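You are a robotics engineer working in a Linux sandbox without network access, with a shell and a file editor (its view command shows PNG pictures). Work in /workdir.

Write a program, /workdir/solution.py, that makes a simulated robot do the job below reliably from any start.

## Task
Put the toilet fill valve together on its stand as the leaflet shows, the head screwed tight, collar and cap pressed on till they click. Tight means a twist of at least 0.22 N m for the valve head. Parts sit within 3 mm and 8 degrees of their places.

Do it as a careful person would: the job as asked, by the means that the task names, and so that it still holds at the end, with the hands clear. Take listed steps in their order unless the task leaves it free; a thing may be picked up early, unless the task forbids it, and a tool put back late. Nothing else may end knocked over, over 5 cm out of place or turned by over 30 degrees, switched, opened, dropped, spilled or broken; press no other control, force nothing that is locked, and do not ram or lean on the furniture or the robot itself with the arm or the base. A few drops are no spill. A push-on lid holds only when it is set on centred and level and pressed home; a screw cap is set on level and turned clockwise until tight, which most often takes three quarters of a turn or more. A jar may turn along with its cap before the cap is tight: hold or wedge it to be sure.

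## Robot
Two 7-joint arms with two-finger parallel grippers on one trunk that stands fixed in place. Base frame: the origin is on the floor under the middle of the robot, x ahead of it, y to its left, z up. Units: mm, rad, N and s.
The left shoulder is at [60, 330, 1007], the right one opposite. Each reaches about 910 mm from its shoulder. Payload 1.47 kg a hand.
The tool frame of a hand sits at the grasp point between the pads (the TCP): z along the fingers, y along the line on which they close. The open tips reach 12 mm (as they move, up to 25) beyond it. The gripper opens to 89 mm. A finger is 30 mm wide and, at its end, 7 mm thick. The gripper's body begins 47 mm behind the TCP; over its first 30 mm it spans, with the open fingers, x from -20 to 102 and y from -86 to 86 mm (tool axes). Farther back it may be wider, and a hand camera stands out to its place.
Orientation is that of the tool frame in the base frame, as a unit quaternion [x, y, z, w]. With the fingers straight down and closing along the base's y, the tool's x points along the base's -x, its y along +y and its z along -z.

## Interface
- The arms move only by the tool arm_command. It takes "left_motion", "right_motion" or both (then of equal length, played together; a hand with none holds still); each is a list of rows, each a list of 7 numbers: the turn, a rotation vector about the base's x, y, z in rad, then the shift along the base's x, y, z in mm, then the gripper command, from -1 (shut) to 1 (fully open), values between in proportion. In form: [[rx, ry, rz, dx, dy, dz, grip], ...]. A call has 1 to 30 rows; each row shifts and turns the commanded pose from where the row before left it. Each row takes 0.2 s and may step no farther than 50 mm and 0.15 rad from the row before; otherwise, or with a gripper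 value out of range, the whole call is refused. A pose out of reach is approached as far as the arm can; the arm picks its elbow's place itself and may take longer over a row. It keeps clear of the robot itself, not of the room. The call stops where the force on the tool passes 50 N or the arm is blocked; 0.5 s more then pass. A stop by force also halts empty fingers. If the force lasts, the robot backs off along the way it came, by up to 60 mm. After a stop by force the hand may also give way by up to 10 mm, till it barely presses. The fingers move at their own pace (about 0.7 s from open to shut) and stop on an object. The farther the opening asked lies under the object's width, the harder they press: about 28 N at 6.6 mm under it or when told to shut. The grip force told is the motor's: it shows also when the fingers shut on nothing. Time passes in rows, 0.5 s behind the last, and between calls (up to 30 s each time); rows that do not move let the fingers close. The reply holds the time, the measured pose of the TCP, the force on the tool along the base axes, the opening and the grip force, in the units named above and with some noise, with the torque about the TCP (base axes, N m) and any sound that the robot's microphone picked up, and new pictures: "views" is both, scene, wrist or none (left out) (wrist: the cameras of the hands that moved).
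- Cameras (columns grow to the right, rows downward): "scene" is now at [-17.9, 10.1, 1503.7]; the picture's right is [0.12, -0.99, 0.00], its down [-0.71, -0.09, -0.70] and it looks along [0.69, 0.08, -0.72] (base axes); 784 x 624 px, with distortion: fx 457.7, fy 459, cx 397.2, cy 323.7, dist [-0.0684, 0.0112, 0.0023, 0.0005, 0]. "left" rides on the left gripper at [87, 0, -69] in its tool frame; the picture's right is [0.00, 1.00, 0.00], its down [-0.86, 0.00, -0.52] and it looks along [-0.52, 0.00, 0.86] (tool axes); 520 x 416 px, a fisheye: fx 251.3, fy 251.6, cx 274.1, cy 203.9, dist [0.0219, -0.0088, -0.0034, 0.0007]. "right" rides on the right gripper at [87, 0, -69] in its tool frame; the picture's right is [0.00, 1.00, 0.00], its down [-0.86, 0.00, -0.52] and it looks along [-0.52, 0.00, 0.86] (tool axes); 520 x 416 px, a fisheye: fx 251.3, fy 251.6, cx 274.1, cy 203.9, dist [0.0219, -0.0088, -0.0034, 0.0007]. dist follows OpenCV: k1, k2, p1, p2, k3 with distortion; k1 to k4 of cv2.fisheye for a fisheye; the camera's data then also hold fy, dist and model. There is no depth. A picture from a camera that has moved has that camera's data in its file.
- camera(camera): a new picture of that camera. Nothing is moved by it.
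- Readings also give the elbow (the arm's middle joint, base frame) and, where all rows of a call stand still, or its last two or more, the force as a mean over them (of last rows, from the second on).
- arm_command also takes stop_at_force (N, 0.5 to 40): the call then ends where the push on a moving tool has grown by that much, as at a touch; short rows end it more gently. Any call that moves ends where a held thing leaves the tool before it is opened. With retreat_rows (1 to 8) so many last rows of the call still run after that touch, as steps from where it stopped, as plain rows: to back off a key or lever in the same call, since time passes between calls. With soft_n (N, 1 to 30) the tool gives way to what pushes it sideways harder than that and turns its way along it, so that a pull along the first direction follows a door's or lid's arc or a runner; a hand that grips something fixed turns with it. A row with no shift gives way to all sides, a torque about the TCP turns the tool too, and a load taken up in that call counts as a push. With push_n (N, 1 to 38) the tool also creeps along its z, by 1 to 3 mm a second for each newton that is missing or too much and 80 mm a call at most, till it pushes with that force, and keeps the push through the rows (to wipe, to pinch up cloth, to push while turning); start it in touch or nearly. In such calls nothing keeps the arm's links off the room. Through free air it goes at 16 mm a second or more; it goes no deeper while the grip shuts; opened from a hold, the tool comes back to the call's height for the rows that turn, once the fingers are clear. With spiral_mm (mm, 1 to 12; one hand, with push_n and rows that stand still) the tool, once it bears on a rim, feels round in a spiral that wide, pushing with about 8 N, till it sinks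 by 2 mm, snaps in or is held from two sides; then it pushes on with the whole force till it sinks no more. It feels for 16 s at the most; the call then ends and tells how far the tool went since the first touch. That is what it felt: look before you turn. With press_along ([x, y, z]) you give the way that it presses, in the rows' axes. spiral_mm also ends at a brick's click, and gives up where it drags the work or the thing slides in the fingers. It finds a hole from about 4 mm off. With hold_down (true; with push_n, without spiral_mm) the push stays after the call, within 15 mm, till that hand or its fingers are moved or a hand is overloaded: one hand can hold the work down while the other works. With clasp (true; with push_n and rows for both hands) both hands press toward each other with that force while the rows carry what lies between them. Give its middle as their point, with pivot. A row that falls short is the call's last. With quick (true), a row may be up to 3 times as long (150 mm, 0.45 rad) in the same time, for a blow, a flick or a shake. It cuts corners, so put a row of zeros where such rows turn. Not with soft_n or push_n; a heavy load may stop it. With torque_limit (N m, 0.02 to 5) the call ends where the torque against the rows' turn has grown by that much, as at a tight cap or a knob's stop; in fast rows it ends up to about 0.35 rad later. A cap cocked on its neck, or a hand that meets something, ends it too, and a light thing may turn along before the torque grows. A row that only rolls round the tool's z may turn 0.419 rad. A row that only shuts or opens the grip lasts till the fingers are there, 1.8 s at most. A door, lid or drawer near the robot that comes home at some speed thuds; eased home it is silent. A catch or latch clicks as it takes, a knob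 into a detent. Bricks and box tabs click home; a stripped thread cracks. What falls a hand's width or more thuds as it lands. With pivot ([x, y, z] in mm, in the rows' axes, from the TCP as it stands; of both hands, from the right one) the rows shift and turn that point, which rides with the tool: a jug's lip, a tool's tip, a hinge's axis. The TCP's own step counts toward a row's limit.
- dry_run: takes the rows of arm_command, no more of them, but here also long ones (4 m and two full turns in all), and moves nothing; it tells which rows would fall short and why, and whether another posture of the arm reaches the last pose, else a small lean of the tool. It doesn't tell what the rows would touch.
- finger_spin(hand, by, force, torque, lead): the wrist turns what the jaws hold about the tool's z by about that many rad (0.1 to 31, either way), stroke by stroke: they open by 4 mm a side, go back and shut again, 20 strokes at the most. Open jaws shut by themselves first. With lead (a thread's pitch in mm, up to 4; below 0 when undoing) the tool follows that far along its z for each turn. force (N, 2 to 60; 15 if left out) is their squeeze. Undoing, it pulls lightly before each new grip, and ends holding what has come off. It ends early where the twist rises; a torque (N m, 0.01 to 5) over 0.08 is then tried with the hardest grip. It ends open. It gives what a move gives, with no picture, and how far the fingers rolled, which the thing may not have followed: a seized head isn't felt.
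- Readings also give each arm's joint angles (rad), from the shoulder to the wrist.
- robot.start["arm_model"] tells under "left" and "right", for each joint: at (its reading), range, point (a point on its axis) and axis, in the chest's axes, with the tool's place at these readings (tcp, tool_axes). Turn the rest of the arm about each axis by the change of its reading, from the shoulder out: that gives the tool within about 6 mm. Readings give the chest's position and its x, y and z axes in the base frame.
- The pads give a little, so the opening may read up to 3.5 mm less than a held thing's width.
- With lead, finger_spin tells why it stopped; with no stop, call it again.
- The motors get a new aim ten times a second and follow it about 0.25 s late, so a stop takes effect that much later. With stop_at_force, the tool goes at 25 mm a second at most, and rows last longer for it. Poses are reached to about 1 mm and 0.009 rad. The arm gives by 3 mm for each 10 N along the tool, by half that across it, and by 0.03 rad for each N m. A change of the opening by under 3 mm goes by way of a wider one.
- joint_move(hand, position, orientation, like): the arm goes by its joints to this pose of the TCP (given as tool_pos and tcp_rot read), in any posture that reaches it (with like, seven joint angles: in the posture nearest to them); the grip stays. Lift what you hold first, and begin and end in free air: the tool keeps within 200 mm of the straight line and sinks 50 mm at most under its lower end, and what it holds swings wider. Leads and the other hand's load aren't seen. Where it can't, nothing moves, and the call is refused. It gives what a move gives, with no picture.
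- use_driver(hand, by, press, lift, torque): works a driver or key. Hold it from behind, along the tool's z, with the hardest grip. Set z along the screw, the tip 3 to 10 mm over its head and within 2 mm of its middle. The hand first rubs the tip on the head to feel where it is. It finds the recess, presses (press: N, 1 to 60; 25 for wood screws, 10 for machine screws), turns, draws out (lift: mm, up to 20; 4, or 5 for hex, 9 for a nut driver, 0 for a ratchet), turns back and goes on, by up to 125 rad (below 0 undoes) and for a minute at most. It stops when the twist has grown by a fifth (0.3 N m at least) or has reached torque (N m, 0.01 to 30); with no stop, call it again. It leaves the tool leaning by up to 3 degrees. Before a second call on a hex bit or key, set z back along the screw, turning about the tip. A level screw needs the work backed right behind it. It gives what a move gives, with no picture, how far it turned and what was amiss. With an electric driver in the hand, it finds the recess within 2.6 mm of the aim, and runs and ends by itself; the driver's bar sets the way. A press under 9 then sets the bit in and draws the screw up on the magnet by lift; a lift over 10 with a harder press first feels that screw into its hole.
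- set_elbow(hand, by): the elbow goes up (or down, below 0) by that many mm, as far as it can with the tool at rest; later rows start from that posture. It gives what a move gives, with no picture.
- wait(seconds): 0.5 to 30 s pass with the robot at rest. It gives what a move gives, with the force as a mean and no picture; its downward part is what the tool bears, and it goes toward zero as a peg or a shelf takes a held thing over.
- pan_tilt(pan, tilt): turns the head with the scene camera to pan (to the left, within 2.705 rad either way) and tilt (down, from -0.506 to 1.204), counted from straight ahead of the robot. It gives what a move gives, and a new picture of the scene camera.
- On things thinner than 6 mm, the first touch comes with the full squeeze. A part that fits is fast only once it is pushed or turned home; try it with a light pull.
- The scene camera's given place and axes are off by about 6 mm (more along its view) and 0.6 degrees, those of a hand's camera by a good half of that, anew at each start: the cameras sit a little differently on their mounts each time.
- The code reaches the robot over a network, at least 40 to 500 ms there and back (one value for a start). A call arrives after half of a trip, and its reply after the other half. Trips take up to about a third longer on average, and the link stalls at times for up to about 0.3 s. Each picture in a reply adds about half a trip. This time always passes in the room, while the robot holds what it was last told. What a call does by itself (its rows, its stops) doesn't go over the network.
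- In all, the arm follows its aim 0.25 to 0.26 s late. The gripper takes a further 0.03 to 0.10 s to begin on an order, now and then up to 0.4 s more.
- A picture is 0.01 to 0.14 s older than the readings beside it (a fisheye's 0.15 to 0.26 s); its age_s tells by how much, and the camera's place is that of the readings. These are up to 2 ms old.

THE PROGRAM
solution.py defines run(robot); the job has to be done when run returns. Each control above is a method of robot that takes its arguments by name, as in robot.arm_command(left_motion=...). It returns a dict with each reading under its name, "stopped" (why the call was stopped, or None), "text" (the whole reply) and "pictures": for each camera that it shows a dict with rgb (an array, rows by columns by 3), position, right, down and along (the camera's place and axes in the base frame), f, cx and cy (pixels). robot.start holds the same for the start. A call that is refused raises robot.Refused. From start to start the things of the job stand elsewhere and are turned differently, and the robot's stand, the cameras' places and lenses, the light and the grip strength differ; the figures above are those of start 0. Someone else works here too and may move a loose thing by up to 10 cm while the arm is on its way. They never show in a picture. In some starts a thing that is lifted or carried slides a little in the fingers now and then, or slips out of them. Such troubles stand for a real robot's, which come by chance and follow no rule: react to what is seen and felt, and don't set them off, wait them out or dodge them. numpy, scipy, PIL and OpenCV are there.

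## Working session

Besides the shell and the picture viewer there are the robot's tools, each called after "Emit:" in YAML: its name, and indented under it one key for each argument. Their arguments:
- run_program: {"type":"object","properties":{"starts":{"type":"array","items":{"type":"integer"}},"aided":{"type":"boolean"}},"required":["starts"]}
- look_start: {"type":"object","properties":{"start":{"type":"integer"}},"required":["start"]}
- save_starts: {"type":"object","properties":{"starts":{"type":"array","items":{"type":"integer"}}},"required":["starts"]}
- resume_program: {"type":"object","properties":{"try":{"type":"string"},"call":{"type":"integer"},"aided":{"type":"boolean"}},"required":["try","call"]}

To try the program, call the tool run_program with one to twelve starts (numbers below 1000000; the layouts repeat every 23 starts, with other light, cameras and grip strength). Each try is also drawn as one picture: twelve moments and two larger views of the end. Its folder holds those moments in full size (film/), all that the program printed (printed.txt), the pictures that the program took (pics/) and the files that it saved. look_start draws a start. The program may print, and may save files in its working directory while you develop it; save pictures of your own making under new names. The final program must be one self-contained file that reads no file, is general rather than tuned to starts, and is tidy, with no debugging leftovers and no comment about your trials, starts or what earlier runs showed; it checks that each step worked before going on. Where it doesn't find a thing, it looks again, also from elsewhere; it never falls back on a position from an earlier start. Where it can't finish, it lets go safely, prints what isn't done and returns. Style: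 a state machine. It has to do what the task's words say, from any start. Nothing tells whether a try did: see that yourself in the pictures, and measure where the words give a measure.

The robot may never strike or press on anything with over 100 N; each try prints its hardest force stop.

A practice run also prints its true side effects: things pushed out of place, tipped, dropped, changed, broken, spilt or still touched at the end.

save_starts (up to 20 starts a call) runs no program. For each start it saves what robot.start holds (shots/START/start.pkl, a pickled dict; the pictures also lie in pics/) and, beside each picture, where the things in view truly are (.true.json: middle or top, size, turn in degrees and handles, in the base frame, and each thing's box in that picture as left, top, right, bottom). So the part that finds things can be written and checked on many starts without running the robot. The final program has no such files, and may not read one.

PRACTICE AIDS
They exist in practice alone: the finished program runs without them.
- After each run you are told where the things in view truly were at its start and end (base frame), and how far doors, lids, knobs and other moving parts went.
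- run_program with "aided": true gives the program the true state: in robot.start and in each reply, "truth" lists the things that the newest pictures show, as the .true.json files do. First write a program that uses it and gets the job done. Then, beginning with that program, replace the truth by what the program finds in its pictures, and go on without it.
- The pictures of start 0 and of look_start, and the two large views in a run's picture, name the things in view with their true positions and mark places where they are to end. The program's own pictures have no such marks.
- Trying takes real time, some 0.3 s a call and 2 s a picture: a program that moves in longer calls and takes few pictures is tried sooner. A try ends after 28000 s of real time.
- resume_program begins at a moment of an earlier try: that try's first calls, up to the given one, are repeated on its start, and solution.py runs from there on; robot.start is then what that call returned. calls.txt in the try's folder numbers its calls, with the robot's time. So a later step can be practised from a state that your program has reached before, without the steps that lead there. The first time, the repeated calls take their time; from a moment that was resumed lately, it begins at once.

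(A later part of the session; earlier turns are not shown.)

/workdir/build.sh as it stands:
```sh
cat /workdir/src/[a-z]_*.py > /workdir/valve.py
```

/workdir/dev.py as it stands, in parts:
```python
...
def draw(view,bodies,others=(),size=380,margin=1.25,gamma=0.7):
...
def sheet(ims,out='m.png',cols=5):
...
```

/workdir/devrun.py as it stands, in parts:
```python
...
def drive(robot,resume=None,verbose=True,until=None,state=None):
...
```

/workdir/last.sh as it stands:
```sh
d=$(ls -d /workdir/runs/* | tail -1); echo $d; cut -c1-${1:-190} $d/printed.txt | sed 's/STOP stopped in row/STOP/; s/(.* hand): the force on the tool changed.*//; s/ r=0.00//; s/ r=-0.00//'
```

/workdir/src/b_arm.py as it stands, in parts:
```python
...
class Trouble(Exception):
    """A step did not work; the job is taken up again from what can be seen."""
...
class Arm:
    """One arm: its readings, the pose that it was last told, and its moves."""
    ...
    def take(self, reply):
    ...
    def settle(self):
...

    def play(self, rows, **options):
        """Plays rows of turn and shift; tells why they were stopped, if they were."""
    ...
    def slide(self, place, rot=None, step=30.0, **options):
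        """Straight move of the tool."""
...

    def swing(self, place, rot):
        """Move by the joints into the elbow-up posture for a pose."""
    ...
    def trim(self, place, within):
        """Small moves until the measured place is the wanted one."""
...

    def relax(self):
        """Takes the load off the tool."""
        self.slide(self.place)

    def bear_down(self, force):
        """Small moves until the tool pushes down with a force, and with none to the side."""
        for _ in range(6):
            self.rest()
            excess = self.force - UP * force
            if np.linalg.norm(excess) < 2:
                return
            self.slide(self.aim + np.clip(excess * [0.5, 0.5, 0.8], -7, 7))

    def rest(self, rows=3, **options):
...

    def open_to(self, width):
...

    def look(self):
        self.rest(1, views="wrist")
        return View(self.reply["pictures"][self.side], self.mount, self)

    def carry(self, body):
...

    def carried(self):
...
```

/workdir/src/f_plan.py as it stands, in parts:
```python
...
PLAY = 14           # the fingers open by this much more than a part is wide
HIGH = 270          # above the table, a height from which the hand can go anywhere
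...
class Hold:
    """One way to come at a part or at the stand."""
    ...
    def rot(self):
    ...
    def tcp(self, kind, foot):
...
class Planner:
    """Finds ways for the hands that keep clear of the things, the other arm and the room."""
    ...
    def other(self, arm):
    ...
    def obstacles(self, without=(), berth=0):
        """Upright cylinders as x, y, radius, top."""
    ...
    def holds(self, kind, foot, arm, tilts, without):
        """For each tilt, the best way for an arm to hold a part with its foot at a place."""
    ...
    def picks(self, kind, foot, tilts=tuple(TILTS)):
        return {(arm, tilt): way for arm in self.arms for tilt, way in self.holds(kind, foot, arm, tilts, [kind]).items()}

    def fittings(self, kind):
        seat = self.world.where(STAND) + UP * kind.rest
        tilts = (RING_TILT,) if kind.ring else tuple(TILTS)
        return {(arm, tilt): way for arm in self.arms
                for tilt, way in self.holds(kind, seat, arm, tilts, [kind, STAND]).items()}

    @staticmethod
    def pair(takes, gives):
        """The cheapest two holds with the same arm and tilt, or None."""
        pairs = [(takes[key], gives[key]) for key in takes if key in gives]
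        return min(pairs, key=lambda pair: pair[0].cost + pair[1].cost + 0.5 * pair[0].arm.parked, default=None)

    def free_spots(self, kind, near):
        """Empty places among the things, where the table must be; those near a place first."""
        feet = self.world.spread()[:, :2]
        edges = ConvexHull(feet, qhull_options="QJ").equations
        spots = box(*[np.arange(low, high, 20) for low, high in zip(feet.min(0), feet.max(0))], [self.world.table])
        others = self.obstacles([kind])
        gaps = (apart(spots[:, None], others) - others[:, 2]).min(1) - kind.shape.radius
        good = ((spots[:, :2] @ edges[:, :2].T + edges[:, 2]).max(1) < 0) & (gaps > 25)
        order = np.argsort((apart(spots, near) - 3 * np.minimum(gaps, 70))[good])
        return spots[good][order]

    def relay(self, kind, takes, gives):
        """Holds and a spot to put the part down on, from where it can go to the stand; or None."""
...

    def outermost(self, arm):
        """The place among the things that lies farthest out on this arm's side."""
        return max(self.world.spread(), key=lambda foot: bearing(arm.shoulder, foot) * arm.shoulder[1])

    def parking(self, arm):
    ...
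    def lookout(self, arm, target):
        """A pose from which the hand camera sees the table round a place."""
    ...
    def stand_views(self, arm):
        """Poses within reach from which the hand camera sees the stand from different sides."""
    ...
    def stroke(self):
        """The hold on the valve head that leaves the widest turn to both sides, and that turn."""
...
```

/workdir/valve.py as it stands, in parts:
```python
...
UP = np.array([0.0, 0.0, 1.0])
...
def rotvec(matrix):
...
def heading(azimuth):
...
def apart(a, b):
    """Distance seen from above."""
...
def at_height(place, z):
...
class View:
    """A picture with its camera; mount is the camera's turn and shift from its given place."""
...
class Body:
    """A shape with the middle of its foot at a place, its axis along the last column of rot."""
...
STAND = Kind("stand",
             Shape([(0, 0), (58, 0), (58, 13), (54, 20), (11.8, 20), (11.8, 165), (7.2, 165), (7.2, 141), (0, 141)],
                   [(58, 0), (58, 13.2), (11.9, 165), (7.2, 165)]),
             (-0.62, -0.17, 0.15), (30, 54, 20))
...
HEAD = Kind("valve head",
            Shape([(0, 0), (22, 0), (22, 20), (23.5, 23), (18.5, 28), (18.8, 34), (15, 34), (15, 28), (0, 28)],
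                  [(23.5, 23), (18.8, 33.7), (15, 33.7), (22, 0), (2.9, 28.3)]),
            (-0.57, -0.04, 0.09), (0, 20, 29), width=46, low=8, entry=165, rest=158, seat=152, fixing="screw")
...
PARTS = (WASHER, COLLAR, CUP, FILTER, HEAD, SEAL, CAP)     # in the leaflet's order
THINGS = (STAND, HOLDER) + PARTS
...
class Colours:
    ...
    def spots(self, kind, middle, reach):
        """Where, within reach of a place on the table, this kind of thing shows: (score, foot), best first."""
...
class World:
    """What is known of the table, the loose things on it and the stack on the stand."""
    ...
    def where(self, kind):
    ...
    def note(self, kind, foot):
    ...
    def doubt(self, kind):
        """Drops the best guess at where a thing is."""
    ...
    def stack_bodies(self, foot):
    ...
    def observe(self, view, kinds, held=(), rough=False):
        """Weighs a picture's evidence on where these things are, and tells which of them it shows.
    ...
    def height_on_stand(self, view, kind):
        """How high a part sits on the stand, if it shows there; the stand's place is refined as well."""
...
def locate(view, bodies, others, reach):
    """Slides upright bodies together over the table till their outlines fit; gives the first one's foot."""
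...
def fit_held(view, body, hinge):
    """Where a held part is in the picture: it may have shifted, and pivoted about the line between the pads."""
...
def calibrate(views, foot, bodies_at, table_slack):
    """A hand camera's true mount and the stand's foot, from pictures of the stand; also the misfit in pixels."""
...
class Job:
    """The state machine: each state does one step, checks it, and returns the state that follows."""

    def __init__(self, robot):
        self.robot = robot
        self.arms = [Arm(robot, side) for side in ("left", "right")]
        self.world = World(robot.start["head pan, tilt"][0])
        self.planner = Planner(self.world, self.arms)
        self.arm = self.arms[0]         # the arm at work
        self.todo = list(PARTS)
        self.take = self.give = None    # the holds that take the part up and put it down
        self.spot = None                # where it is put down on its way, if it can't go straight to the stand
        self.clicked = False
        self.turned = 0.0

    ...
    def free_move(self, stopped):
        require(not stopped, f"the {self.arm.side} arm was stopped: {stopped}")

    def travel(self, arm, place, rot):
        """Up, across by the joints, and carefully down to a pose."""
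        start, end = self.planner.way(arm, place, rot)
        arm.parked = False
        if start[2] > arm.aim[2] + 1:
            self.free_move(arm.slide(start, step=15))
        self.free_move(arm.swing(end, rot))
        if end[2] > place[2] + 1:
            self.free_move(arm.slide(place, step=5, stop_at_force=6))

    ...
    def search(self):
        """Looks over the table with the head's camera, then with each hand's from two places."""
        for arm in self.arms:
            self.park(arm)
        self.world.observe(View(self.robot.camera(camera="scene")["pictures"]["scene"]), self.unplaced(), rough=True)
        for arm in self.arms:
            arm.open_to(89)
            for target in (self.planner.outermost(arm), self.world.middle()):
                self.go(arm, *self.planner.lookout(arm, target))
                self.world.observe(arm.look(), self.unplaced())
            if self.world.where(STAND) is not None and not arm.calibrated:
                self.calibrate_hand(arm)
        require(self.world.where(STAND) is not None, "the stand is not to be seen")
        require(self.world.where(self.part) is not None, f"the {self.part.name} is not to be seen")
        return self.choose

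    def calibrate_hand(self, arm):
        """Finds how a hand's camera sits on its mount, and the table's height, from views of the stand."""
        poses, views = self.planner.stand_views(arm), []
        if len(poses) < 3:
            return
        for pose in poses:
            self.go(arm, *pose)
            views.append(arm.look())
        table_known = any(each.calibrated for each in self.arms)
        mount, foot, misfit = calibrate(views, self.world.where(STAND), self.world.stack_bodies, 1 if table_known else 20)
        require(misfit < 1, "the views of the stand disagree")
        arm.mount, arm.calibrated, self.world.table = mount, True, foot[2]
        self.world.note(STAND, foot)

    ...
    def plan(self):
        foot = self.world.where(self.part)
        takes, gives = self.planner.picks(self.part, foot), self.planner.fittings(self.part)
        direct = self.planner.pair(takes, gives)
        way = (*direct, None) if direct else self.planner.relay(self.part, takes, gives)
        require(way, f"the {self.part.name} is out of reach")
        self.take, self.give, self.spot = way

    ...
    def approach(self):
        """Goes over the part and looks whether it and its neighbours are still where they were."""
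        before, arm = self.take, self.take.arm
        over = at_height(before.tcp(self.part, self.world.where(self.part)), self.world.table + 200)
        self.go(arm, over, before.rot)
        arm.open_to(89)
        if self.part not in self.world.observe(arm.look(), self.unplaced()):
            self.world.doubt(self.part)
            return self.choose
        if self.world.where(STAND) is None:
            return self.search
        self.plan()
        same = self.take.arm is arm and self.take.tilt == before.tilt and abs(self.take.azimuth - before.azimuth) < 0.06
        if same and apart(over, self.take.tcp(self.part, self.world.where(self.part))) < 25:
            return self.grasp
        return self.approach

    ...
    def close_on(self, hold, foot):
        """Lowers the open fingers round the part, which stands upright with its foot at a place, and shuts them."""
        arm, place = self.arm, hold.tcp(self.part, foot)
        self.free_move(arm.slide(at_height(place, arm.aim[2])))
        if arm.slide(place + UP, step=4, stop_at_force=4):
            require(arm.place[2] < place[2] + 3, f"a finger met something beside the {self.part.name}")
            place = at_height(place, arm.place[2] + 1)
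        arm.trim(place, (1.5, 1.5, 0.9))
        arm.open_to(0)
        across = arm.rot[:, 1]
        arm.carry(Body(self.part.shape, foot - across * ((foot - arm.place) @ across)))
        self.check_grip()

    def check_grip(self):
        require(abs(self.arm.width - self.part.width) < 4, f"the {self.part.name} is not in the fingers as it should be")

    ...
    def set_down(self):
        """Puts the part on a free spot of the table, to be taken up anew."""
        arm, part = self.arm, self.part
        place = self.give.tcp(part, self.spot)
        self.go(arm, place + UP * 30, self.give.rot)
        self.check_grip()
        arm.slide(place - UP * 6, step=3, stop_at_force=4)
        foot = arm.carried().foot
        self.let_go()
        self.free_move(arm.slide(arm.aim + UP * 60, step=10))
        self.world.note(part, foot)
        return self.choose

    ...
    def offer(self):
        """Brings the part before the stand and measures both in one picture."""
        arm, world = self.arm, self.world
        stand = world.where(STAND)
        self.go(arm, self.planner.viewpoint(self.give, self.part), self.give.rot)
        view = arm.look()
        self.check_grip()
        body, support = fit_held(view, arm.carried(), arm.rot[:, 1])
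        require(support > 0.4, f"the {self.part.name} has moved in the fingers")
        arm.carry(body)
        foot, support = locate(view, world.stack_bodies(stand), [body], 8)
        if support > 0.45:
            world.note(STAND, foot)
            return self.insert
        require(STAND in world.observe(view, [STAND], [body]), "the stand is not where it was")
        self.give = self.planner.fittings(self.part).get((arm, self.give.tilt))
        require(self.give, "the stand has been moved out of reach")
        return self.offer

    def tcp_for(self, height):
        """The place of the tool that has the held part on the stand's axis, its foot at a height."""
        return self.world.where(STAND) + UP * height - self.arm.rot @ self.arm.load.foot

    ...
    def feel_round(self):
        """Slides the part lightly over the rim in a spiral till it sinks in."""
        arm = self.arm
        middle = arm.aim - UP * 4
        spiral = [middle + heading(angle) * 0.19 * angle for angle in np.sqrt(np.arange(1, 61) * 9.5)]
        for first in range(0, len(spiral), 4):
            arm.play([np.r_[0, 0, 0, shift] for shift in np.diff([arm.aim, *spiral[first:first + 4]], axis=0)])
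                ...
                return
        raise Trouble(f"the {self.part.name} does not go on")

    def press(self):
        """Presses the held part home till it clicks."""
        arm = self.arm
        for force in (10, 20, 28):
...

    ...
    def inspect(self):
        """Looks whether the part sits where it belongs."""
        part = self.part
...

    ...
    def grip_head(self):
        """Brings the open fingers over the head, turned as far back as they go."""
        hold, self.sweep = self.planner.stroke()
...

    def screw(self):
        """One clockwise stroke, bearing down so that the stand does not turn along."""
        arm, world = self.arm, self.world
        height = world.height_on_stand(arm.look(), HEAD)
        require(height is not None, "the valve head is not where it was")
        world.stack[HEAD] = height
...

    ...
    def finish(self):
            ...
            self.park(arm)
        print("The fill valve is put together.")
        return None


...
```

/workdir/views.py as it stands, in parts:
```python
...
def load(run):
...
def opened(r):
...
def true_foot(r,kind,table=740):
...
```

```bash
cd /workdir; sh last.sh 150 | head -95
```

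```text
/workdir/runs/025_start0
== screw [valve head] call 251 t=0 real=0 cpu=0
    #252 497 l a d=[0. 0. 0.] p=[698.5, 57.8, 963.9] F=[0.24, 0.19, -0.03] Tz=-0.03 w=59.5 wrist  
   height_on_stand valve head 152.10656262301222 stand err=[-0.9 -0.4 -0.7] tilt=0 true={'name': 'valve head', 'centre': [700.0, 57.0, 909.0], 'size':
    #253 498 l a d=[-1.1 -0.8  0. ] p=[698.5, 56.8, 964.3] F=[-0.2, 0.3, 1.2] Tz=0.01 w=59.5  
    #254 501 l a d=[  0.    0.  -43.9] p=[698.7, 57.1, 920.3] F=[-0.6, -0.4, -0.5] Tz=0.01 w=59.5 4  
    #255 502 l a d=[ 0.3 -0.3  2.6] p=[698.5, 57.3, 922.7] F=[-0.6, -0.3, -0.1] Tz=-0.06 w=59.5  
    #256 502 l a d=[ 0.4 -0.5  0.9] p=[698.7, 56.4, 923.8] F=[-0.2, -0.3, 0.6] Tz=0.03 w=59.5  
    #257 504 l a d=[0. 0. 0.] p=[699.6, 56.1, 924.1] F=[1.12, -0.61, 0.11] Tz=0.01 w=46.7  
    #258 505 l a d=[ 0.  0. -8.] p=[699.6, 56.1, 924.1] F=[3.8, 0.3, 8.6] Tz=0.02 w=46.7  
    #259 508 l a d=[0. 0. 0.] r=-3.00 p=[700.4, 56.9, 923.7] F=[1.3, 0.0, 0.2] Tz=-0.11 w=46.7 0.3 STOP 14 (left hand): the torque grew
    #260 510 l a d=[0. 0. 0.] p=[700.4, 56.9, 923.7] F=[0.81, -0.15, 0.07] Tz=-0.15 w=46.7  
    #261 510 l a d=[ 0.4 -0.1 -7. ] p=[700.4, 56.8, 923.7] F=[-5.1, 3.1, 8.4] Tz=-0.04 w=46.7  
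    #262 512 l a d=[0. 0. 0.] p=[700.4, 56.8, 923.7] F=[-4.91, 3.36, 8.54] Tz=-0.07 w=46.7  
    #263 512 l a d=[-2.5  1.7 -6. ] p=[700.3, 56.8, 923.7] F=[-0.6, 0.6, 13.0] Tz=-0.02 w=46.7  
    #264 514 l a d=[0. 0. 0.] p=[700.3, 56.8, 923.7] F=[-0.73, 1.04, 12.31] Tz=-0.02 w=46.7  
    #265 514 l a d=[-0.4  0.5 -3. ] p=[700.3, 56.9, 923.7] F=[-2.3, 0.6, 16.9] Tz=-0.01 w=46.7  
    #266 516 l a d=[0. 0. 0.] p=[700.3, 56.9, 923.7] F=[-2.32, 0.68, 16.04] Tz=-0.01 w=46.7  
    #267 516 l a d=[-1.2  0.3  0. ] p=[700.2, 56.9, 923.6] F=[4.0, -2.5, 15.2] Tz=-0.02 w=46.7  
    #268 518 l a d=[0. 0. 0.] p=[700.2, 56.9, 923.6] F=[4.67, -2.23, 15.3] Tz=-0.01 w=46.7  
    #269 518 l a d=[ 2.3 -1.1 -0.6] p=[700.2, 56.9, 923.6] F=[-2.9, 1.3, 16.4] Tz=-0.01 w=46.7  
    #270 520 l a d=[0. 0. 0.] p=[700.3, 56.9, 923.6] F=[-3.24, 1.91, 16.45] Tz=-0.04 w=46.7  
    #271 520 l a d=[-1.6  1.   0.4] p=[700.2, 56.9, 923.6] F=[0.2, 0.4, 15.3] Tz=-0.03 w=46.7  
    #272 522 l a d=[0. 0. 0.] r=-0.20 p=[700.2, 56.9, 923.6] F=[0.9, -0.8, 0.1] Tz=-0.05 w=46.4 0.36 STOP 3 (left hand): the torque gre
    #273 523 l a d=[0. 0. 0.] p=[700.2, 56.9, 923.6] F=[0.53, -0.41, -0.03] Tz=-0.08 w=46.4  
    #274 524 l a d=[0. 0. 0.] p=[700.2, 56.9, 923.6] F=[0.56, -0.28, -0.12] Tz=0.01 w=46.4  
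    #275 525 l a d=[0. 0. 0.] p=[700.2, 56.9, 923.6] F=[0.01, 0.02, 0.09] Tz=0.0 w=59.8  
    #276 526 l a d=[ 0.  0. 45.] p=[700.3, 57.2, 969.7] F=[0.9, 0.4, 0.6] Tz=-0.01 w=59.8  
== next_part [valve head] call 276 t=526 real=52 cpu=1
== choose [valve seal] call 276 t=526 real=52 cpu=1
   plan valve seal left tilt=0.85 az=-0.61->-0.40 cost=0.1+0.1 spot=None
== approach [valve seal] call 276 t=526 real=52 cpu=1
    #277 528 l a d=[ 0.   0.  40.2] p=[699.9, 57.2, 1008.3] F=[1.2, 0.3, 0.1] Tz=-0.02 w=59.8  
    #278 530 l j d=[0 0 0] p=[670.7, -98.6, 1009.2] F=[0.5, 0.3, 0.2] Tz=-0.01 w=59.8  [0.6, 0.485, 0.012, 1.674, -0.017, 0.136, 0.016]
    #279 533 l a d=[  0.   0. -70.] p=[671.0, -98.3, 938.1] F=[-0.3, 0.3, 0.4] Tz=0.0 w=59.8 6  
    #280 534 l a d=[0. 0. 0.] p=[671.1, -98.3, 938.3] F=[0.15, 0.24, 0.07] Tz=-0.02 w=88.9  
    #281 535 l a d=[0. 0. 0.] p=[671.0, -98.3, 938.3] F=[0.0, -0.01, 0.11] Tz=0.0 w=88.9 wrist  
   observe stand:1.5/2 holder:2.0/1 seal*:2.0/1 cap*:2.0/1
   plan valve seal left tilt=0.85 az=-0.61->-0.40 cost=0.1+0.1 spot=None
== grasp [valve seal] call 281 t=535 real=62 cpu=2
    #282 537 l a d=[-0.3  0.6  0. ] p=[671.0, -98.3, 938.3] F=[-0.1, 0.2, -0.1] Tz=0.01 w=88.9  
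    #283 538 l a d=[0. 0. 0.] p=[671.1, -98.3, 938.3] F=[0.39, -0.01, 0.18] Tz=0.04 w=26.4  
    #284 544 l a d=[   0.     0.  -126.8] p=[670.7, -97.0, 811.3] F=[-0.2, 0.0, 1.1] Tz=0.0 w=26.4 5  
    #285 545 l a d=[0. 0. 0.] p=[670.5, -97.1, 811.0] F=[-0.05, 0.06, -0.22] Tz=-0.04 w=26.4 wrist  
   observe seal*:2.0/1
    #286 546 l a d=[-0.2  0.1  0. ] p=[670.5, -97.1, 811.1] F=[-0.1, -0.1, -0.1] Tz=0.01 w=26.4  
    #287 549 l a d=[  0.   0. -37.] p=[670.5, -97.5, 774.5] F=[-0.6, -1.1, 0.0] Tz=-0.02 w=26.4 4  
    #288 550 l a d=[0. 0. 0.] p=[670.5, -97.5, 774.6] F=[-0.19, -0.01, 0.1] Tz=0.02 w=12.2  
    #289 552 l a d=[ 0.  0. 50.] p=[670.6, -97.4, 823.7] F=[-0.8, -0.1, 0.0] Tz=-0.01 w=12.2  
== offer [valve seal] call 289 t=552 real=77 cpu=2
    #290 554 l a d=[  0.    0.  153.8] p=[671.7, -97.6, 979.7] F=[0.5, 1.3, 0.6] Tz=-0.05 w=12.2  
    #291 556 l j d=[0 0 0] p=[601.8, 98.9, 979.5] F=[0.1, 0.2, -0.4] Tz=0.05 w=12.2  [0.297, 0.068, 0.113, 2.367, 0.033, -0.143, -0.033]
    #292 558 l a d=[0. 0. 0.] p=[602.1, 98.9, 980.7] F=[0.09, 0.04, -0.13] Tz=0.07 w=12.2 wrist  
   fit_held shift=[ 0.06  0.85 -0.16] lean=0.1 support=0.88 err=[-0.5  1.4 -1.8] tilt=0
   locate shift=[ 0.32 -3.    0.  ] support=0.75 err=[-1.6 -3.4 -0.7] tilt=0
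== insert [valve seal] call 292 t=558 real=86 cpu=2
    #293 561 l a d=[ 92.3 -43.1   0. ] p=[694.8, 54.7, 980.5] F=[0.7, -0.2, -0.1] Tz=-0.03 w=12.2  
    #294 562 l a d=[ -0.7   0.4 -16.2] p=[693.7, 55.4, 963.1] F=[0.6, 0.1, -1.2] Tz=0.0 w=12.2 5  
    #295 563 l a d=[ 0.2 -0.2  0.8] p=[694.0, 55.2, 964.5] F=[-0.1, -0.2, -0.3] Tz=0.02 w=12.2  
    #296 565 l a d=[ 0.  0. -9.] p=[694.0, 55.4, 960.3] F=[0.1, 0.9, 1.3] Tz=0.01 w=12.2 4 STOP 6 (left hand): the force on the 
    #297 566 l a d=[ 1.2 -0.1 -4. ] p=[694.0, 55.4, 960.3] F=[-1.6, 0.6, 4.9] Tz=-0.01 w=12.2  
    #298 568 l a d=[-2.4  1.2  0. ] p=[693.1, 55.6, 960.3] F=[2.8, -1.2, 3.2] Tz=-0.02 w=12.2  
    #299 569 l a d=[ 0.6 -3.   0. ] p=[693.2, 55.5, 960.3] F=[-1.5, 2.8, 3.5] Tz=-0.02 w=12.2  
    #300 570 l a d=[2.9 1.4 0. ] p=[695.3, 54.6, 960.1] F=[-4.4, 0.7, 7.0] Tz=-0.03 w=12.2  
    #301 572 l a d=[-1.4  3.   0. ] p=[695.2, 56.3, 960.2] F=[-0.7, -1.8, 3.4] Tz=-0.05 w=12.2  
    #302 573 l a d=[-3.3 -0.8  0. ] p=[693.7, 58.7, 958.6] F=[4.4, 0.8, 2.2] Tz=0.02 w=12.2  
    #303 575 l a d=[-0.2 -3.4  0. ] p=[693.7, 58.4, 958.7] F=[2.0, 3.2, 3.4] Tz=-0.01 w=12.2  
    #304 576 l a d=[ 3.1 -1.5  0. ] p=[694.5, 55.9, 959.1] F=[-2.4, 5.3, 3.6] Tz=-0.02 w=12.2  
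    #305 578 l a d=[2.8 2.  0. ] p=[695.7, 56.5, 959.1] F=[-4.8, 3.9, 5.8] Tz=-0.05 w=12.2  
    #306 579 l a d=[-0.3  3.4  0. ] p=[695.3, 57.7, 958.7] F=[-3.6, 2.0, 5.2] Tz=-0.04 w=12.2  
    #307 581 l a d=[-3.1  1.7  0. ] p=[694.1, 59.3, 956.3] F=[-0.3, 0.7, -1.2] Tz=0.03 w=12.2  
    #308 581 l a d=[0.2 0.  0. ] p=[694.0, 59.3, 956.4] F=[0.3, -0.1, -0.5] Tz=0.0 w=12.2  
    #309 583 l a d=[ 0.   0.  -8.6] p=[693.7, 59.2, 954.4] F=[0.5, 0.0, 0.6] Tz=-0.04 w=12.2 4 STOP 6 (left hand): the force on 
== release [valve seal] call 309 t=583 real=130 cpu=3
    #310 584 l a d=[0. 0. 0.] p=[693.7, 59.2, 954.4] F=[0.55, -0.03, 1.01] Tz=-0.02 w=12.2  
    #311 585 l a d=[0. 0. 0.] p=[693.7, 59.3, 954.3] F=[-0.14, 0.0, -0.23] Tz=0.0 w=26.2  
    #312 586 l a d=[ 0.   0.  35.6] p=[693.7, 59.2, 988.9] F=[-0.3, 0.7, 0.3] Tz=-0.01 w=26.2  
    #313 588 l a d=[-91.6  36.  -10. ] p=[601.3, 93.9, 978.5] F=[1.0, 0.5, -0.1] Tz=0.01 w=26.2  
== inspect [valve seal] call 313 t=588 real=135 cpu=3
    #314 589 l a d=[0. 0. 0.] p=[601.6, 94.2, 978.3] F=[-0.37, -0.15, 0.2] Tz=-0.01 w=26.2 wrist  
   height_on_stand valve seal 178.5093104350549 stand err=[-1.2  0.6 -0.7] tilt=0 true={'name': 'valve seal', 'centre': [700.0, 57.0, 928.0], 'size': 
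== next_part [valve seal] call 314 t=589 real=137 cpu=3
== choose [valve cap] call 314 t=589 real=137 cpu=3
   plan valve cap right tilt=0.85 az=0.40->0.54 cost=0.4+0.1 spot=None
== approach [valve cap] call 314 t=589 real=137 cpu=3
    #315 592 l j d=[0 0 0] p=[479.4, 319.1, 1148.7] F=[-0.4, 0.6, 0.1] Tz=0.01 w=26.2  [0.042, -0.166, -0.016, 1.698, 0.002, 1.606, 0.0]
    #316 595 r j d=[0 0 0] p=[826.4, -9.8, 978.9] F=[0.1, -0.5, 0.8] Tz=-0.04 w=60.3  [0.386, 0.838, 0.014, 1.18, -0.033, 0.276, 0.026]
    #317 597 r a d=[  0.   0. -40.] p=[826.7, -8.7, 938.8] F=[0.7, -0.4, 0.2] Tz=0.01 w=60.3 6  
    #318 598 r a d=[0. 0. 0.] p=[826.6, -8.8, 938.7] F=[-0.1, 0.03, 0.09] Tz=0.0 w=88.8  
    #319 599 r a d=[0. 0. 0.] p=[826.6, -8.8, 938.7] F=[0.15, 0.11, -0.07] Tz=-0.01 w=88.8 wrist  
   observe stand:1.5/1 holder:2.0/1 cap*:2.0/0
   plan valve cap right tilt=0.85 az=0.39->0.54 cost=0.4+0.1 spot=None
== grasp [valve cap] call 319 t=599 real=149 cpu=4
    #320 600 r a d=[-0.3 -1.5  0. ] p=[826.2, -10.7, 939.3] F=[0.2, -0.4, 0.8] Tz=0.04 w=88.8  
    #321 602 r a d=[0. 0. 0.] p=[826.2, -10.9, 939.2] F=[-0.23, 0.07, -0.02] Tz=0.02 w=60.9  
```

View /workdir/runs/025_start0/film.png

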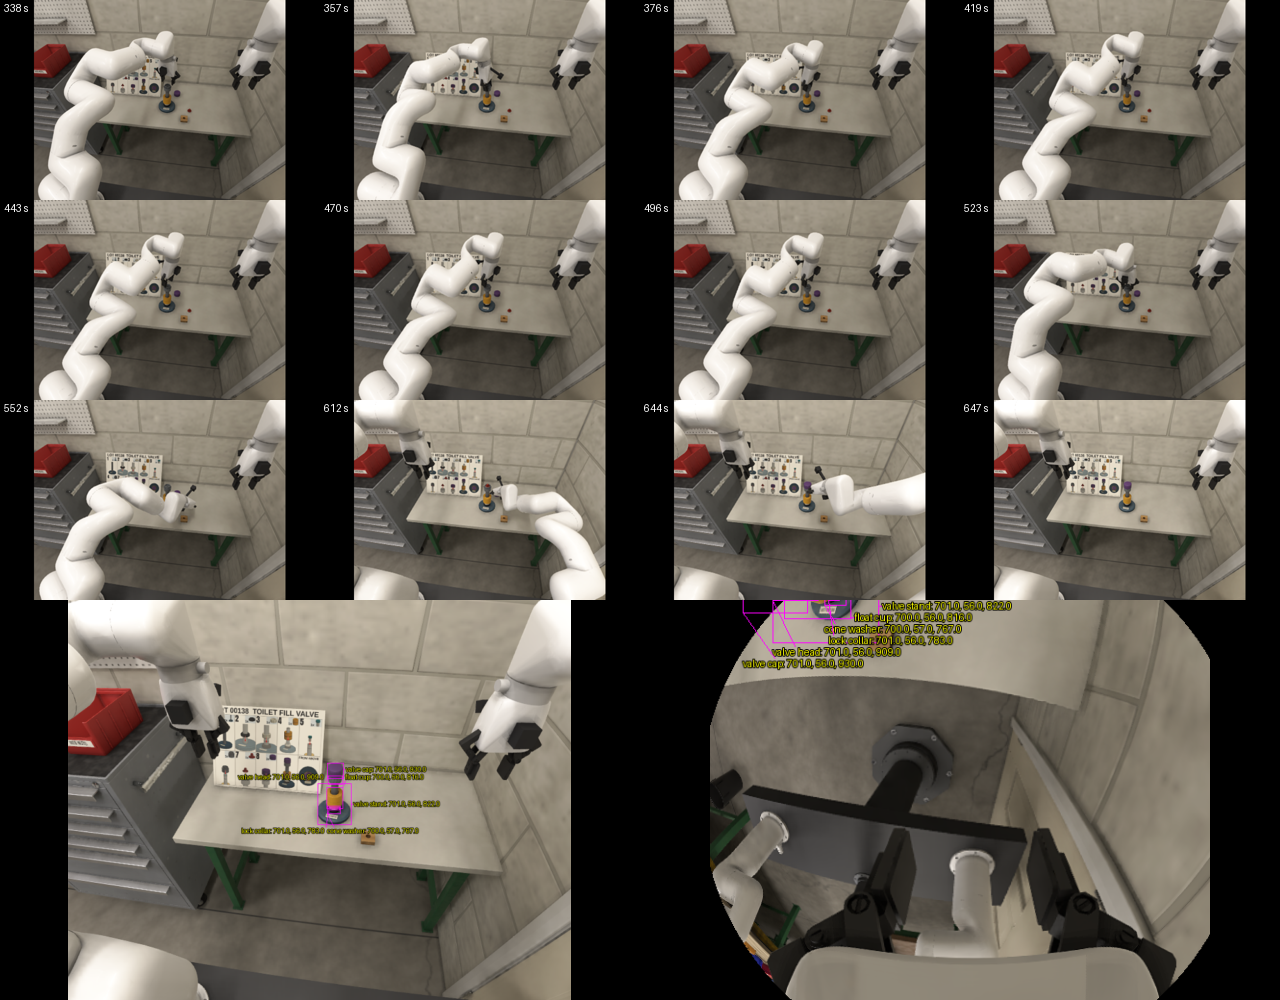

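```bash
cd /workdir; cat > t.py <<'E'
from views import *
rs=[r for r in load('025') if r['state'] in('offer','inspect')]
ims=[]
for r in rs[:2]:
    job,arm,view=opened(r); W=job.world
    print(r['n'],r['pic'].get('age_s'),arm.joints,arm.place,arm.aim, rotvec(arm.rot@arm.aim_rot.T))
    f=true_foot(r,STAND,W.table)
    oth=[arm.carried()] if arm.load else []
    g,s=locate(view,W.stack_bodies(W.where(STAND)),oth,8); print(f,g,s)
    ims+=[draw(view,W.stack_bodies(f),oth,size=450),draw(view,W.stack_bodies(g),oth,size=450)]
sheet(ims,cols=2)
E
python t.py; sed -n 288,294p runs/025_start0/calls.txt | cut -c1-300
```

```text
292 0.171 [ 0.3   0.07  0.1   2.37  0.03 -0.14 -0.04] [602.1  98.9 980.7] [601.81  98.23 979.99] [-0.   -0.   -0.01]
[701.    57.   738.76] [699.45  53.64 738.76] 0.7517899761336515
314 0.198 [ 0.45  0.08 -0.04  2.36  0.   -0.15  0.01] [601.6  94.2 978.3] [602.13  95.24 979.99] [0. 0. 0.]
[701.    56.   738.76] [699.81  56.66 738.76] 0.7764976958525346
288 549.9 s arm_command
289 551.5 s arm_command
290 554.5 s arm_command
291 556.0 s joint_move
292 557.6 s arm_command
293 560.6 s arm_command
294 562.0 s arm_command
```

View /workdir/m.png

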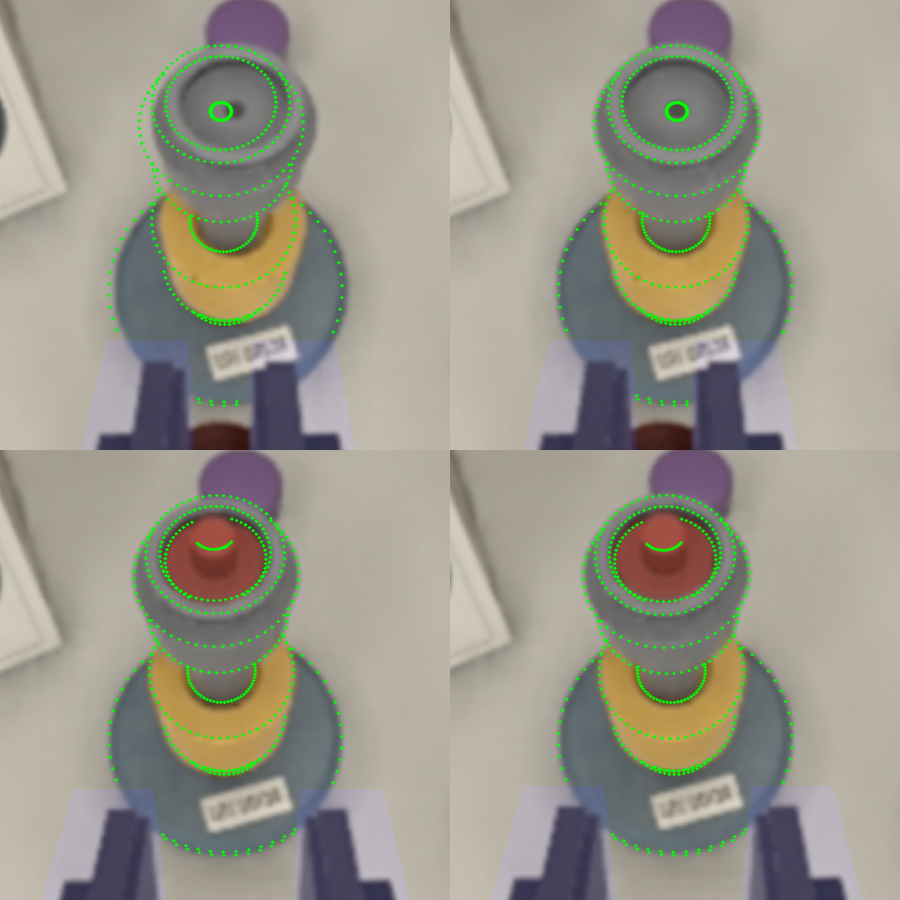

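```bash
cd /workdir; cat > src/g_job.py <<'E'


# ---------------------------------------------------------------- the job

PATIENCE = 70       # steps that one part may take
TWIST = 0.32        # N m that the valve head has to withstand, with a margin over what counts as tight


def require(condition, trouble):
    if not condition:
        raise Trouble(trouble)


class Job:
    """The state machine: each state does one step, checks it, and returns the state that follows."""

    def __init__(self, robot):
        self.robot = robot
        self.arms = [Arm(robot, side) for side in ("left", "right")]
        self.world = World(robot.start["head pan, tilt"][0])
        self.planner = Planner(self.world, self.arms)
        self.arm = self.arms[0]         # the arm at work
        self.todo = list(PARTS)
        self.take = self.give = None    # the holds that take the part up and put it down
        self.spot = None                # where it is put down on its way, if it can't go straight to the stand
        self.sweep = 0.0                # half of a stroke that turns the head
        self.clicked = False
        self.steps = 0                  # since the last part was done

    @property
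    def part(self):
        return self.todo[0]

    def step(self, state):
        self.steps += 1
        if self.steps > PATIENCE or state == self.finish:
            return self.finish()
        try:
            return state()
        except (Trouble, self.robot.Refused) as trouble:
            print(f"Setback: {trouble}.")
            return self.recover

    # ------------------------------------------------------------ moves

    def free_move(self, stopped):
        require(not stopped, f"the {self.arm.side} arm was stopped: {stopped}")

    def travel(self, arm, place, rot):
        """Up, across by the joints, and carefully down to a pose."""
        start, end = self.planner.way(arm, place, rot)
        self.arm, arm.parked = arm, False
        if start[2] > arm.aim[2] + 1:
            self.free_move(arm.slide(start, step=15))
        self.free_move(arm.swing(end, rot))
        if end[2] > place[2] + 1:
            self.free_move(arm.slide(place, step=5, stop_at_force=6))

    def park(self, arm):
        if not arm.parked:
            self.travel(arm, *self.planner.parking(arm))
            arm.idle, arm.parked = arm.joints, True

    def go(self, arm, place, rot):
        self.park(self.planner.other(arm))
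        self.travel(arm, place, rot)

    def unplaced(self):
        return [kind for kind in THINGS if kind not in self.world.stack]

    # ------------------------------------------------------------ finding things

    def begin(self):
        self.world.observe(View(self.robot.start["pictures"]["scene"]), THINGS, rough=True)
        for arm in self.arms:
            self.free_move(arm.swing(*self.planner.parking(arm)))
            arm.idle, arm.parked = arm.joints, True
        return self.search

    def search(self):
        """Looks over the table with the head's camera, then with each hand's from two places."""
        for arm in self.arms:
            self.park(arm)
        self.world.observe(View(self.robot.camera(camera="scene")["pictures"]["scene"]), self.unplaced(), rough=True)
        for arm in self.arms:
            arm.open_to(89)
            for target in (self.planner.outermost(arm), self.world.middle()):
                self.go(arm, *self.planner.lookout(arm, target))
                self.world.observe(arm.look(), self.unplaced())
            if self.world.where(STAND) is not None and not arm.calibrated:
                self.calibrate_hand(arm)
        require(self.world.where(STAND) is not None, "the stand is not to be seen")
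        return self.review if self.world.where(self.part) is None else self.choose

    def calibrate_hand(self, arm):
        """Finds how a hand's camera sits on its mount, and the table's height, from views of the stand."""
        poses, views = self.planner.stand_views(arm), []
        if len(poses) < 3:
            return
        for pose in poses:
            self.go(arm, *pose)
            views.append(arm.look())
        table_known = any(each.calibrated for each in self.arms)
        mount, foot, misfit = calibrate(views, self.world.where(STAND), self.world.stack_bodies, 1 if table_known else 20)
        if misfit < 1:
            arm.mount, arm.calibrated, self.world.table = mount, True, foot[2]
            self.world.note(STAND, foot)

    # ------------------------------------------------------------ taking a part up

    def plan(self):
        foot = self.world.where(self.part)
        takes, gives = self.planner.picks(self.part, foot), self.planner.fittings(self.part)
        direct = self.planner.pair(takes, gives)
        way = (*direct, None) if direct else self.planner.relay(self.part, takes, gives)
        require(way, f"the {self.part.name} is out of reach")
        self.take, self.give, self.spot = way

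    def choose(self):
        calibrated = any(arm.calibrated for arm in self.arms)
        if not calibrated or self.world.where(self.part) is None or self.world.where(STAND) is None:
            return self.search
        self.plan()
        return self.approach

    def approach(self):
        """Goes over the part and looks whether it and its neighbours are still where they were."""
        before, arm = self.take, self.take.arm
        over = at_height(before.tcp(self.part, self.world.where(self.part)), self.world.table + 200)
        self.go(arm, over, before.rot)
        arm.open_to(89)
        if self.part not in self.world.observe(arm.look(), self.unplaced()):
            self.world.doubt(self.part)
            return self.choose
        if self.world.where(STAND) is None:
            return self.search
        self.plan()
        same = self.take.arm is arm and self.take.tilt == before.tilt and abs(self.take.azimuth - before.azimuth) < 0.06
        if same and apart(over, self.take.tcp(self.part, self.world.where(self.part))) < 25:
            return self.grasp
        return self.approach

    def grasp(self):
        part, arm = self.part, self.arm
        foot = self.world.where(part)
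        self.free_move(arm.slide(at_height(self.take.tcp(part, foot), arm.aim[2]), self.take.rot))
        arm.open_to(part.width + PLAY)
        self.free_move(arm.slide(self.take.tcp(part, foot) + UP * 38, step=5, stop_at_force=5))
        if part not in self.world.observe(arm.look(), [part]) or apart(foot, self.world.where(part)) > 8:
            return self.choose
        foot = self.world.where(part)
        self.close_on(self.take, foot)
        self.world.vacated.append(foot)
        self.world.note(part, None)
        self.free_move(arm.slide(arm.aim + UP * 50, step=10))
        self.check_grip()
        return self.offer if self.spot is None else self.set_down

    def close_on(self, hold, foot):
        """Lowers the open fingers round the part, which stands upright with its foot at a place, and shuts them."""
        arm, place = self.arm, hold.tcp(self.part, foot)
        self.free_move(arm.slide(at_height(place, arm.aim[2])))
        if arm.slide(place + UP, step=4, stop_at_force=4):
            require(arm.place[2] < place[2] + 3, f"a finger met something beside the {self.part.name}")
            place = at_height(place, arm.place[2] + 1)
        arm.trim(place, (1.5, 1.5, 0.9))
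        arm.open_to(0)
        self.check_grip()
        across = arm.rot[:, 1]
        arm.carry(Body(self.part.shape, foot - across * ((foot - arm.place) @ across)))

    def gripping(self):
        return abs(self.arm.width - self.part.width) < 4

    def check_grip(self):
        require(self.gripping(), f"the {self.part.name} is not in the fingers as it should be")

    def let_go(self):
        """Takes the load off the hand and opens the fingers."""
        arm = self.arm
        arm.bear_down(0)
        arm.open_to(max(self.part.width, arm.width) + PLAY)
        arm.load = None

    def put_aside(self):
        """Chooses a free spot for a part that is held badly."""
        self.give, self.spot = self.planner.aside(self.part, self.arm, self.give.tilt)
        return self.set_down

    def set_down(self):
        """Puts the part on a free spot of the table, to be taken up anew."""
        arm, part = self.arm, self.part
        place = self.give.tcp(part, self.spot)
        self.go(arm, place + UP * 90, self.give.rot)
        self.check_grip()
        self.world.observe(arm.look(), [kind for kind in self.unplaced() if kind is not part], [arm.carried()])
        if self.planner.room_at(part, self.spot) < 12:
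            return self.put_aside
        arm.slide(place + UP * 15, step=5, stop_at_force=4)
        arm.slide(place - UP * 8, step=2, stop_at_force=4)
        self.check_grip()
        self.world.note(part, arm.carried().foot)
        self.let_go()
        self.free_move(arm.slide(arm.aim + UP * 60, step=10))
        return self.choose

    # ------------------------------------------------------------ putting it on the stand

    def offer(self):
        """Brings the part before the stand and measures both in one picture, till two pictures agree."""
        arm, world = self.arm, self.world
        self.go(arm, self.planner.viewpoint(self.give, self.part), self.give.rot)
        for _ in range(3):
            view, stand = arm.look(), world.where(STAND)
            self.check_grip()
            body, support = fit_held(view, arm.carried(), arm.rot[:, 1])
            require(support > 0.4, f"the {self.part.name} has moved in the fingers")
            foot, support = locate(view, world.stack_bodies(stand), [body], 8)
            if support < 0.45:
                return self.follow_stand(view, body)
            world.note(STAND, foot)
            if apart(foot, stand) < 1.2:
                break
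        arm.carry(body)
        return self.insert

    def follow_stand(self, view, held):
        require(STAND in self.world.observe(view, [STAND], [held]), "the stand is not where it was")
        give = self.planner.fittings(self.part).get((self.arm, self.give.tilt))
        require(give, "the stand has been moved out of reach")
        self.give = give
        return self.offer

    def tcp_for(self, height):
        """The place of the tool that has the held part on the stand's axis, its foot at a height."""
        return self.world.where(STAND) + UP * height - self.arm.rot @ self.arm.load.foot

    def foot_height(self):
        return self.arm.carried().foot[2] - self.world.table

    def insert(self):
        """Feels the part onto the stack."""
        arm, part = self.arm, self.part
        self.free_move(arm.slide(at_height(self.tcp_for(0), arm.aim[2]), step=15))
        over = self.tcp_for(part.entry + 3.5)
        self.free_move(arm.slide(arm.aim + over - arm.place, step=5, stop_at_force=5))
        arm.trim(over, (0.6, 0.6, 1.5))
        arm.slide(arm.aim - UP * 9, step=1.5, stop_at_force=4)
        self.check_grip()
        if self.foot_height() > part.entry - 3:
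            self.feel_round()
        return self.lower

    def feel_round(self):
        """Slides the part lightly over the rim in a spiral till it sinks in."""
        arm = self.arm
        middle = arm.aim - UP * 4
        spiral = [middle + heading(angle) * 0.19 * angle for angle in np.sqrt(np.arange(1, 61) * 9.5)]
        for first in range(0, len(spiral), 4):
            arm.play([np.r_[0, 0, 0, shift] for shift in np.diff([arm.aim, *spiral[first:first + 4]], axis=0)])
            self.check_grip()
            if self.foot_height() < self.part.entry - 3:
                arm.slide(at_height(arm.place, arm.aim[2]))
                return
        raise Trouble(f"the {self.part.name} does not go on")

    def lower(self):
        """Lowers the part till it rests."""
        arm, part = self.arm, self.part
        if self.foot_height() > part.rest + 15:
            arm.slide(arm.aim - UP * (self.foot_height() - part.rest - 6), step=5, stop_at_force=8)
        arm.slide(arm.aim - UP * (self.foot_height() - part.rest + 7), step=1.5, stop_at_force=4)
        self.check_grip()
        return self.press if part.fixing == "click" else self.release

    def press(self):
        """Presses the held part home till it clicks."""
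        arm = self.arm
        for force in (8, 13, 18, 24, 30):
            if not self.heard_click():
                arm.bear_down(force)
        return self.release

    def heard_click(self):
        self.clicked |= any("snap" in arm.heard or "click" in arm.heard for arm in self.arms)
        return self.clicked

    def release(self):
        arm = self.arm
        self.let_go()
        viewpoint = self.planner.viewpoint(self.give, self.part)
        self.free_move(arm.slide(at_height(arm.aim, viewpoint[2] + 10), step=10))
        self.free_move(arm.slide(viewpoint))
        return self.inspect

    def inspect(self):
        """Looks whether the part sits where it belongs."""
        part, world = self.part, self.world
        world.stack.pop(part, None)
        view = self.arm.look()
        foot, support = locate(view, world.stack_bodies(world.where(STAND)), (), 8)
        height = world.height_on_stand(view, part)
        if height is None:
            world.observe(view, self.unplaced())
            return self.choose
        world.stack[part] = height
        world.note(part, None)
        if part.fixing == "screw" and height < part.rest + 3:
            return self.grip_head
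        if abs(height - part.seat) < (7 if part.ring else 3.5) and (self.heard_click() or not part.fixing):
            return self.next_part
        return self.regrip

    def next_part(self):
        part = self.todo.pop(0)
        self.world.stack[part], self.clicked, self.steps = part.seat, False, 0
        for arm in self.arms:
            arm.heard = ""
        return self.choose if self.todo else self.finish

    # ------------------------------------------------------------ screwing the head on

    def grip_head(self):
        """Brings the open fingers over the head, turned as far back as they go."""
        hold, self.sweep = self.planner.stroke()
        self.give = Hold(hold.arm, hold.tilt, hold.azimuth + self.sweep, 0)
        foot = self.world.where(STAND) + UP * self.world.stack[HEAD]
        self.go(hold.arm, hold.tcp(HEAD, foot) + UP * 45, hold.rot)
        self.arm.open_to(HEAD.width + PLAY)
        self.free_move(self.arm.slide(self.arm.aim, self.give.rot))
        return self.screw

    def screw(self):
        """One clockwise stroke, bearing down so that the stand does not turn along."""
        arm, world = self.arm, self.world
        height = world.height_on_stand(arm.look(), HEAD)
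        require(height is not None, "the valve head is not where it was")
        world.stack[HEAD] = height
        self.close_on(self.give, world.where(STAND) + UP * height)
        arm.slide(arm.aim - UP * 8, step=4)
        count = int(np.ceil(2 * self.sweep / 0.101))
        stopped = arm.play([np.r_[-UP * 2 * self.sweep / count, 0, 0, 0]] * count, torque_limit=0.25)
        tight = (stopped or height < HEAD.seat + 0.5) and self.tighten()
        self.let_go()
        self.free_move(arm.slide(arm.aim + UP * 45, step=15))
        if tight:
            require(abs(height - HEAD.seat) < 2.5, "the valve head jams")
            return self.next_part
        self.free_move(arm.slide(arm.aim, self.give.rot))
        return self.screw

    def tighten(self):
        """Bears down harder and twists on in small steps; tells whether the head withstands the twist."""
        arm, twists = self.arm, []
        arm.bear_down(18)
        for _ in range(10):
            arm.play([np.r_[-UP * 0.008, 0, 0, 0], np.zeros(6)])
            twists.append(arm.torque[2])
            if len(twists) > 2 and np.mean(twists[-3:]) > TWIST:
                return True
        return False

    # ------------------------------------------------------------ setbacks

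    def threaded(self):
        """Whether the held part is on the stand rather than above or beside it."""
        stand = self.world.where(STAND)
        return stand is not None and apart(self.arm.carried().foot, stand) < 12 and self.foot_height() < self.part.entry - 3

    def recover(self):
        """Frees the hand, keeping hold of a part that would fall."""
        arm = self.arm
        arm.rest()
        arm.settle()
        if arm.load is not None and arm.width > 4 and not self.threaded():
            arm.slide(arm.aim + UP * 20, step=10)
            return self.put_aside
        if arm.grip == -1:
            self.let_go()
        if arm.aim[2] < self.world.table + HIGH - 40:
            arm.slide(at_height(arm.aim, self.world.table + HIGH - 30), step=10)
        return self.review if self.world.where(self.part) is None else self.choose

    def review(self):
        """Goes to look at the stand."""
        if self.world.where(STAND) is None:
            return self.search
        self.give = self.planner.fitting(self.part)
        self.go(self.give.arm, self.planner.viewpoint(self.give, self.part), self.give.rot)
        self.arm.open_to(89)
        self.world.observe(self.arm.look(), [STAND])
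        return self.search if self.world.where(STAND) is None else self.inspect

    def regrip(self):
        """Takes hold again of a part that is on the stand but not home."""
        part, world = self.part, self.world
        foot, self.give = world.where(STAND) + UP * world.stack[part], self.planner.fitting(part)
        self.go(self.give.arm, at_height(self.give.tcp(part, foot), world.table + HIGH - 20), self.give.rot)
        self.arm.open_to(part.width + PLAY)
        self.close_on(self.give, foot)
        del world.stack[part]
        if self.threaded():
            return self.lower
        self.free_move(self.arm.slide(self.arm.aim + UP * 20, step=5))
        return self.offer

    # ------------------------------------------------------------ the end

    def finish(self):
        """Puts down what is still held, takes the hands away and tells how far the job got."""
        if self.arm.load is not None:
            self.attempt(self.let_go if self.threaded() else lambda: self.put_aside()())
        for arm in self.arms:
            self.attempt(self.park, arm)
        if self.todo:
            print("Not done: " + ", ".join(part.name for part in self.todo) + ".")
        else:
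            print("The fill valve is put together.")

    def attempt(self, action, *arguments):
        try:
            action(*arguments)
        except (Trouble, self.robot.Refused) as trouble:
            print(f"Setback: {trouble}.")


def run(robot):
    job = Job(robot)
    state = job.begin
    while state:
        state = job.step(state)
E
python - <<'E'
p='/workdir/src/f_plan.py'; s=open(p).read()
s=s.replace('''    @staticmethod
    def pair(''','''    def fitting(self, kind):
        """The best hold on a part that is on the stand."""
        ways = [way for way in self.fittings(kind).values() if way.arm.calibrated]
        if not ways:
            raise Trouble("the stand is out of reach")
        return min(ways, key=lambda way: way.cost + 0.5 * way.arm.parked)

    @staticmethod
    def pair(''')
s=s.replace('''    def free_spots(self''','''    def room_at(self, kind, spots):
        """The gap between a part, if it stood there, and the other things."""
        others = self.obstacles([kind])
        return (apart(spots[..., None, :], others) - others[:, 2]).min(-1) - kind.shape.radius

    def free_spots(self''')
s=s.replace('''        others = self.obstacles([kind])
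        gaps = (apart(spots[:, None], others) - others[:, 2]).min(1) - kind.shape.radius
''','''        gaps = self.room_at(kind, spots)
''')
s=s.replace('''    def outermost(self''','''    def aside(self, kind, arm, tilt):
        """A hold and a spot to put down a part that is held at a tilt, near where it came from."""
        for spot in self.free_spots(kind, self.world.vacated[-1])[:120:2]:
            hold = self.holds(kind, spot, arm, [tilt], [kind]).get(tilt)
            if hold:
                return hold, spot
        raise Trouble(f"no free spot for the {kind.name}")

    def outermost(self''')
open(p,'w').write(s)
p='/workdir/src/b_arm.py'; s=open(p).read()
a=s.index("    def relax(self):"); b=s.index("    def bear_down")
s=s[:a]+s[b:]
s=s.replace("excess * [0.5, 0.5, 0.8]","excess * [0.35, 0.35, 0.9]").replace("if np.linalg.norm(excess) < 2:","if np.linalg.norm(excess) < 2 + force / 10:")
open(p,'w').write(s)
p='/workdir/src/g_job.py'; s=open(p).read()
s=s.replace("        foot, support = locate(view, world.stack_bodies(world.where(STAND)), (), 8)\n        height","        height")
open(p,'w').write(s)
E
sh build.sh; python -c "import valve"; cat > solution.py <<'E'
import sys; sys.path.insert(0,'/workdir')
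import devrun
def run(robot): devrun.drive(robot)
E
```

```text
(no output)
```

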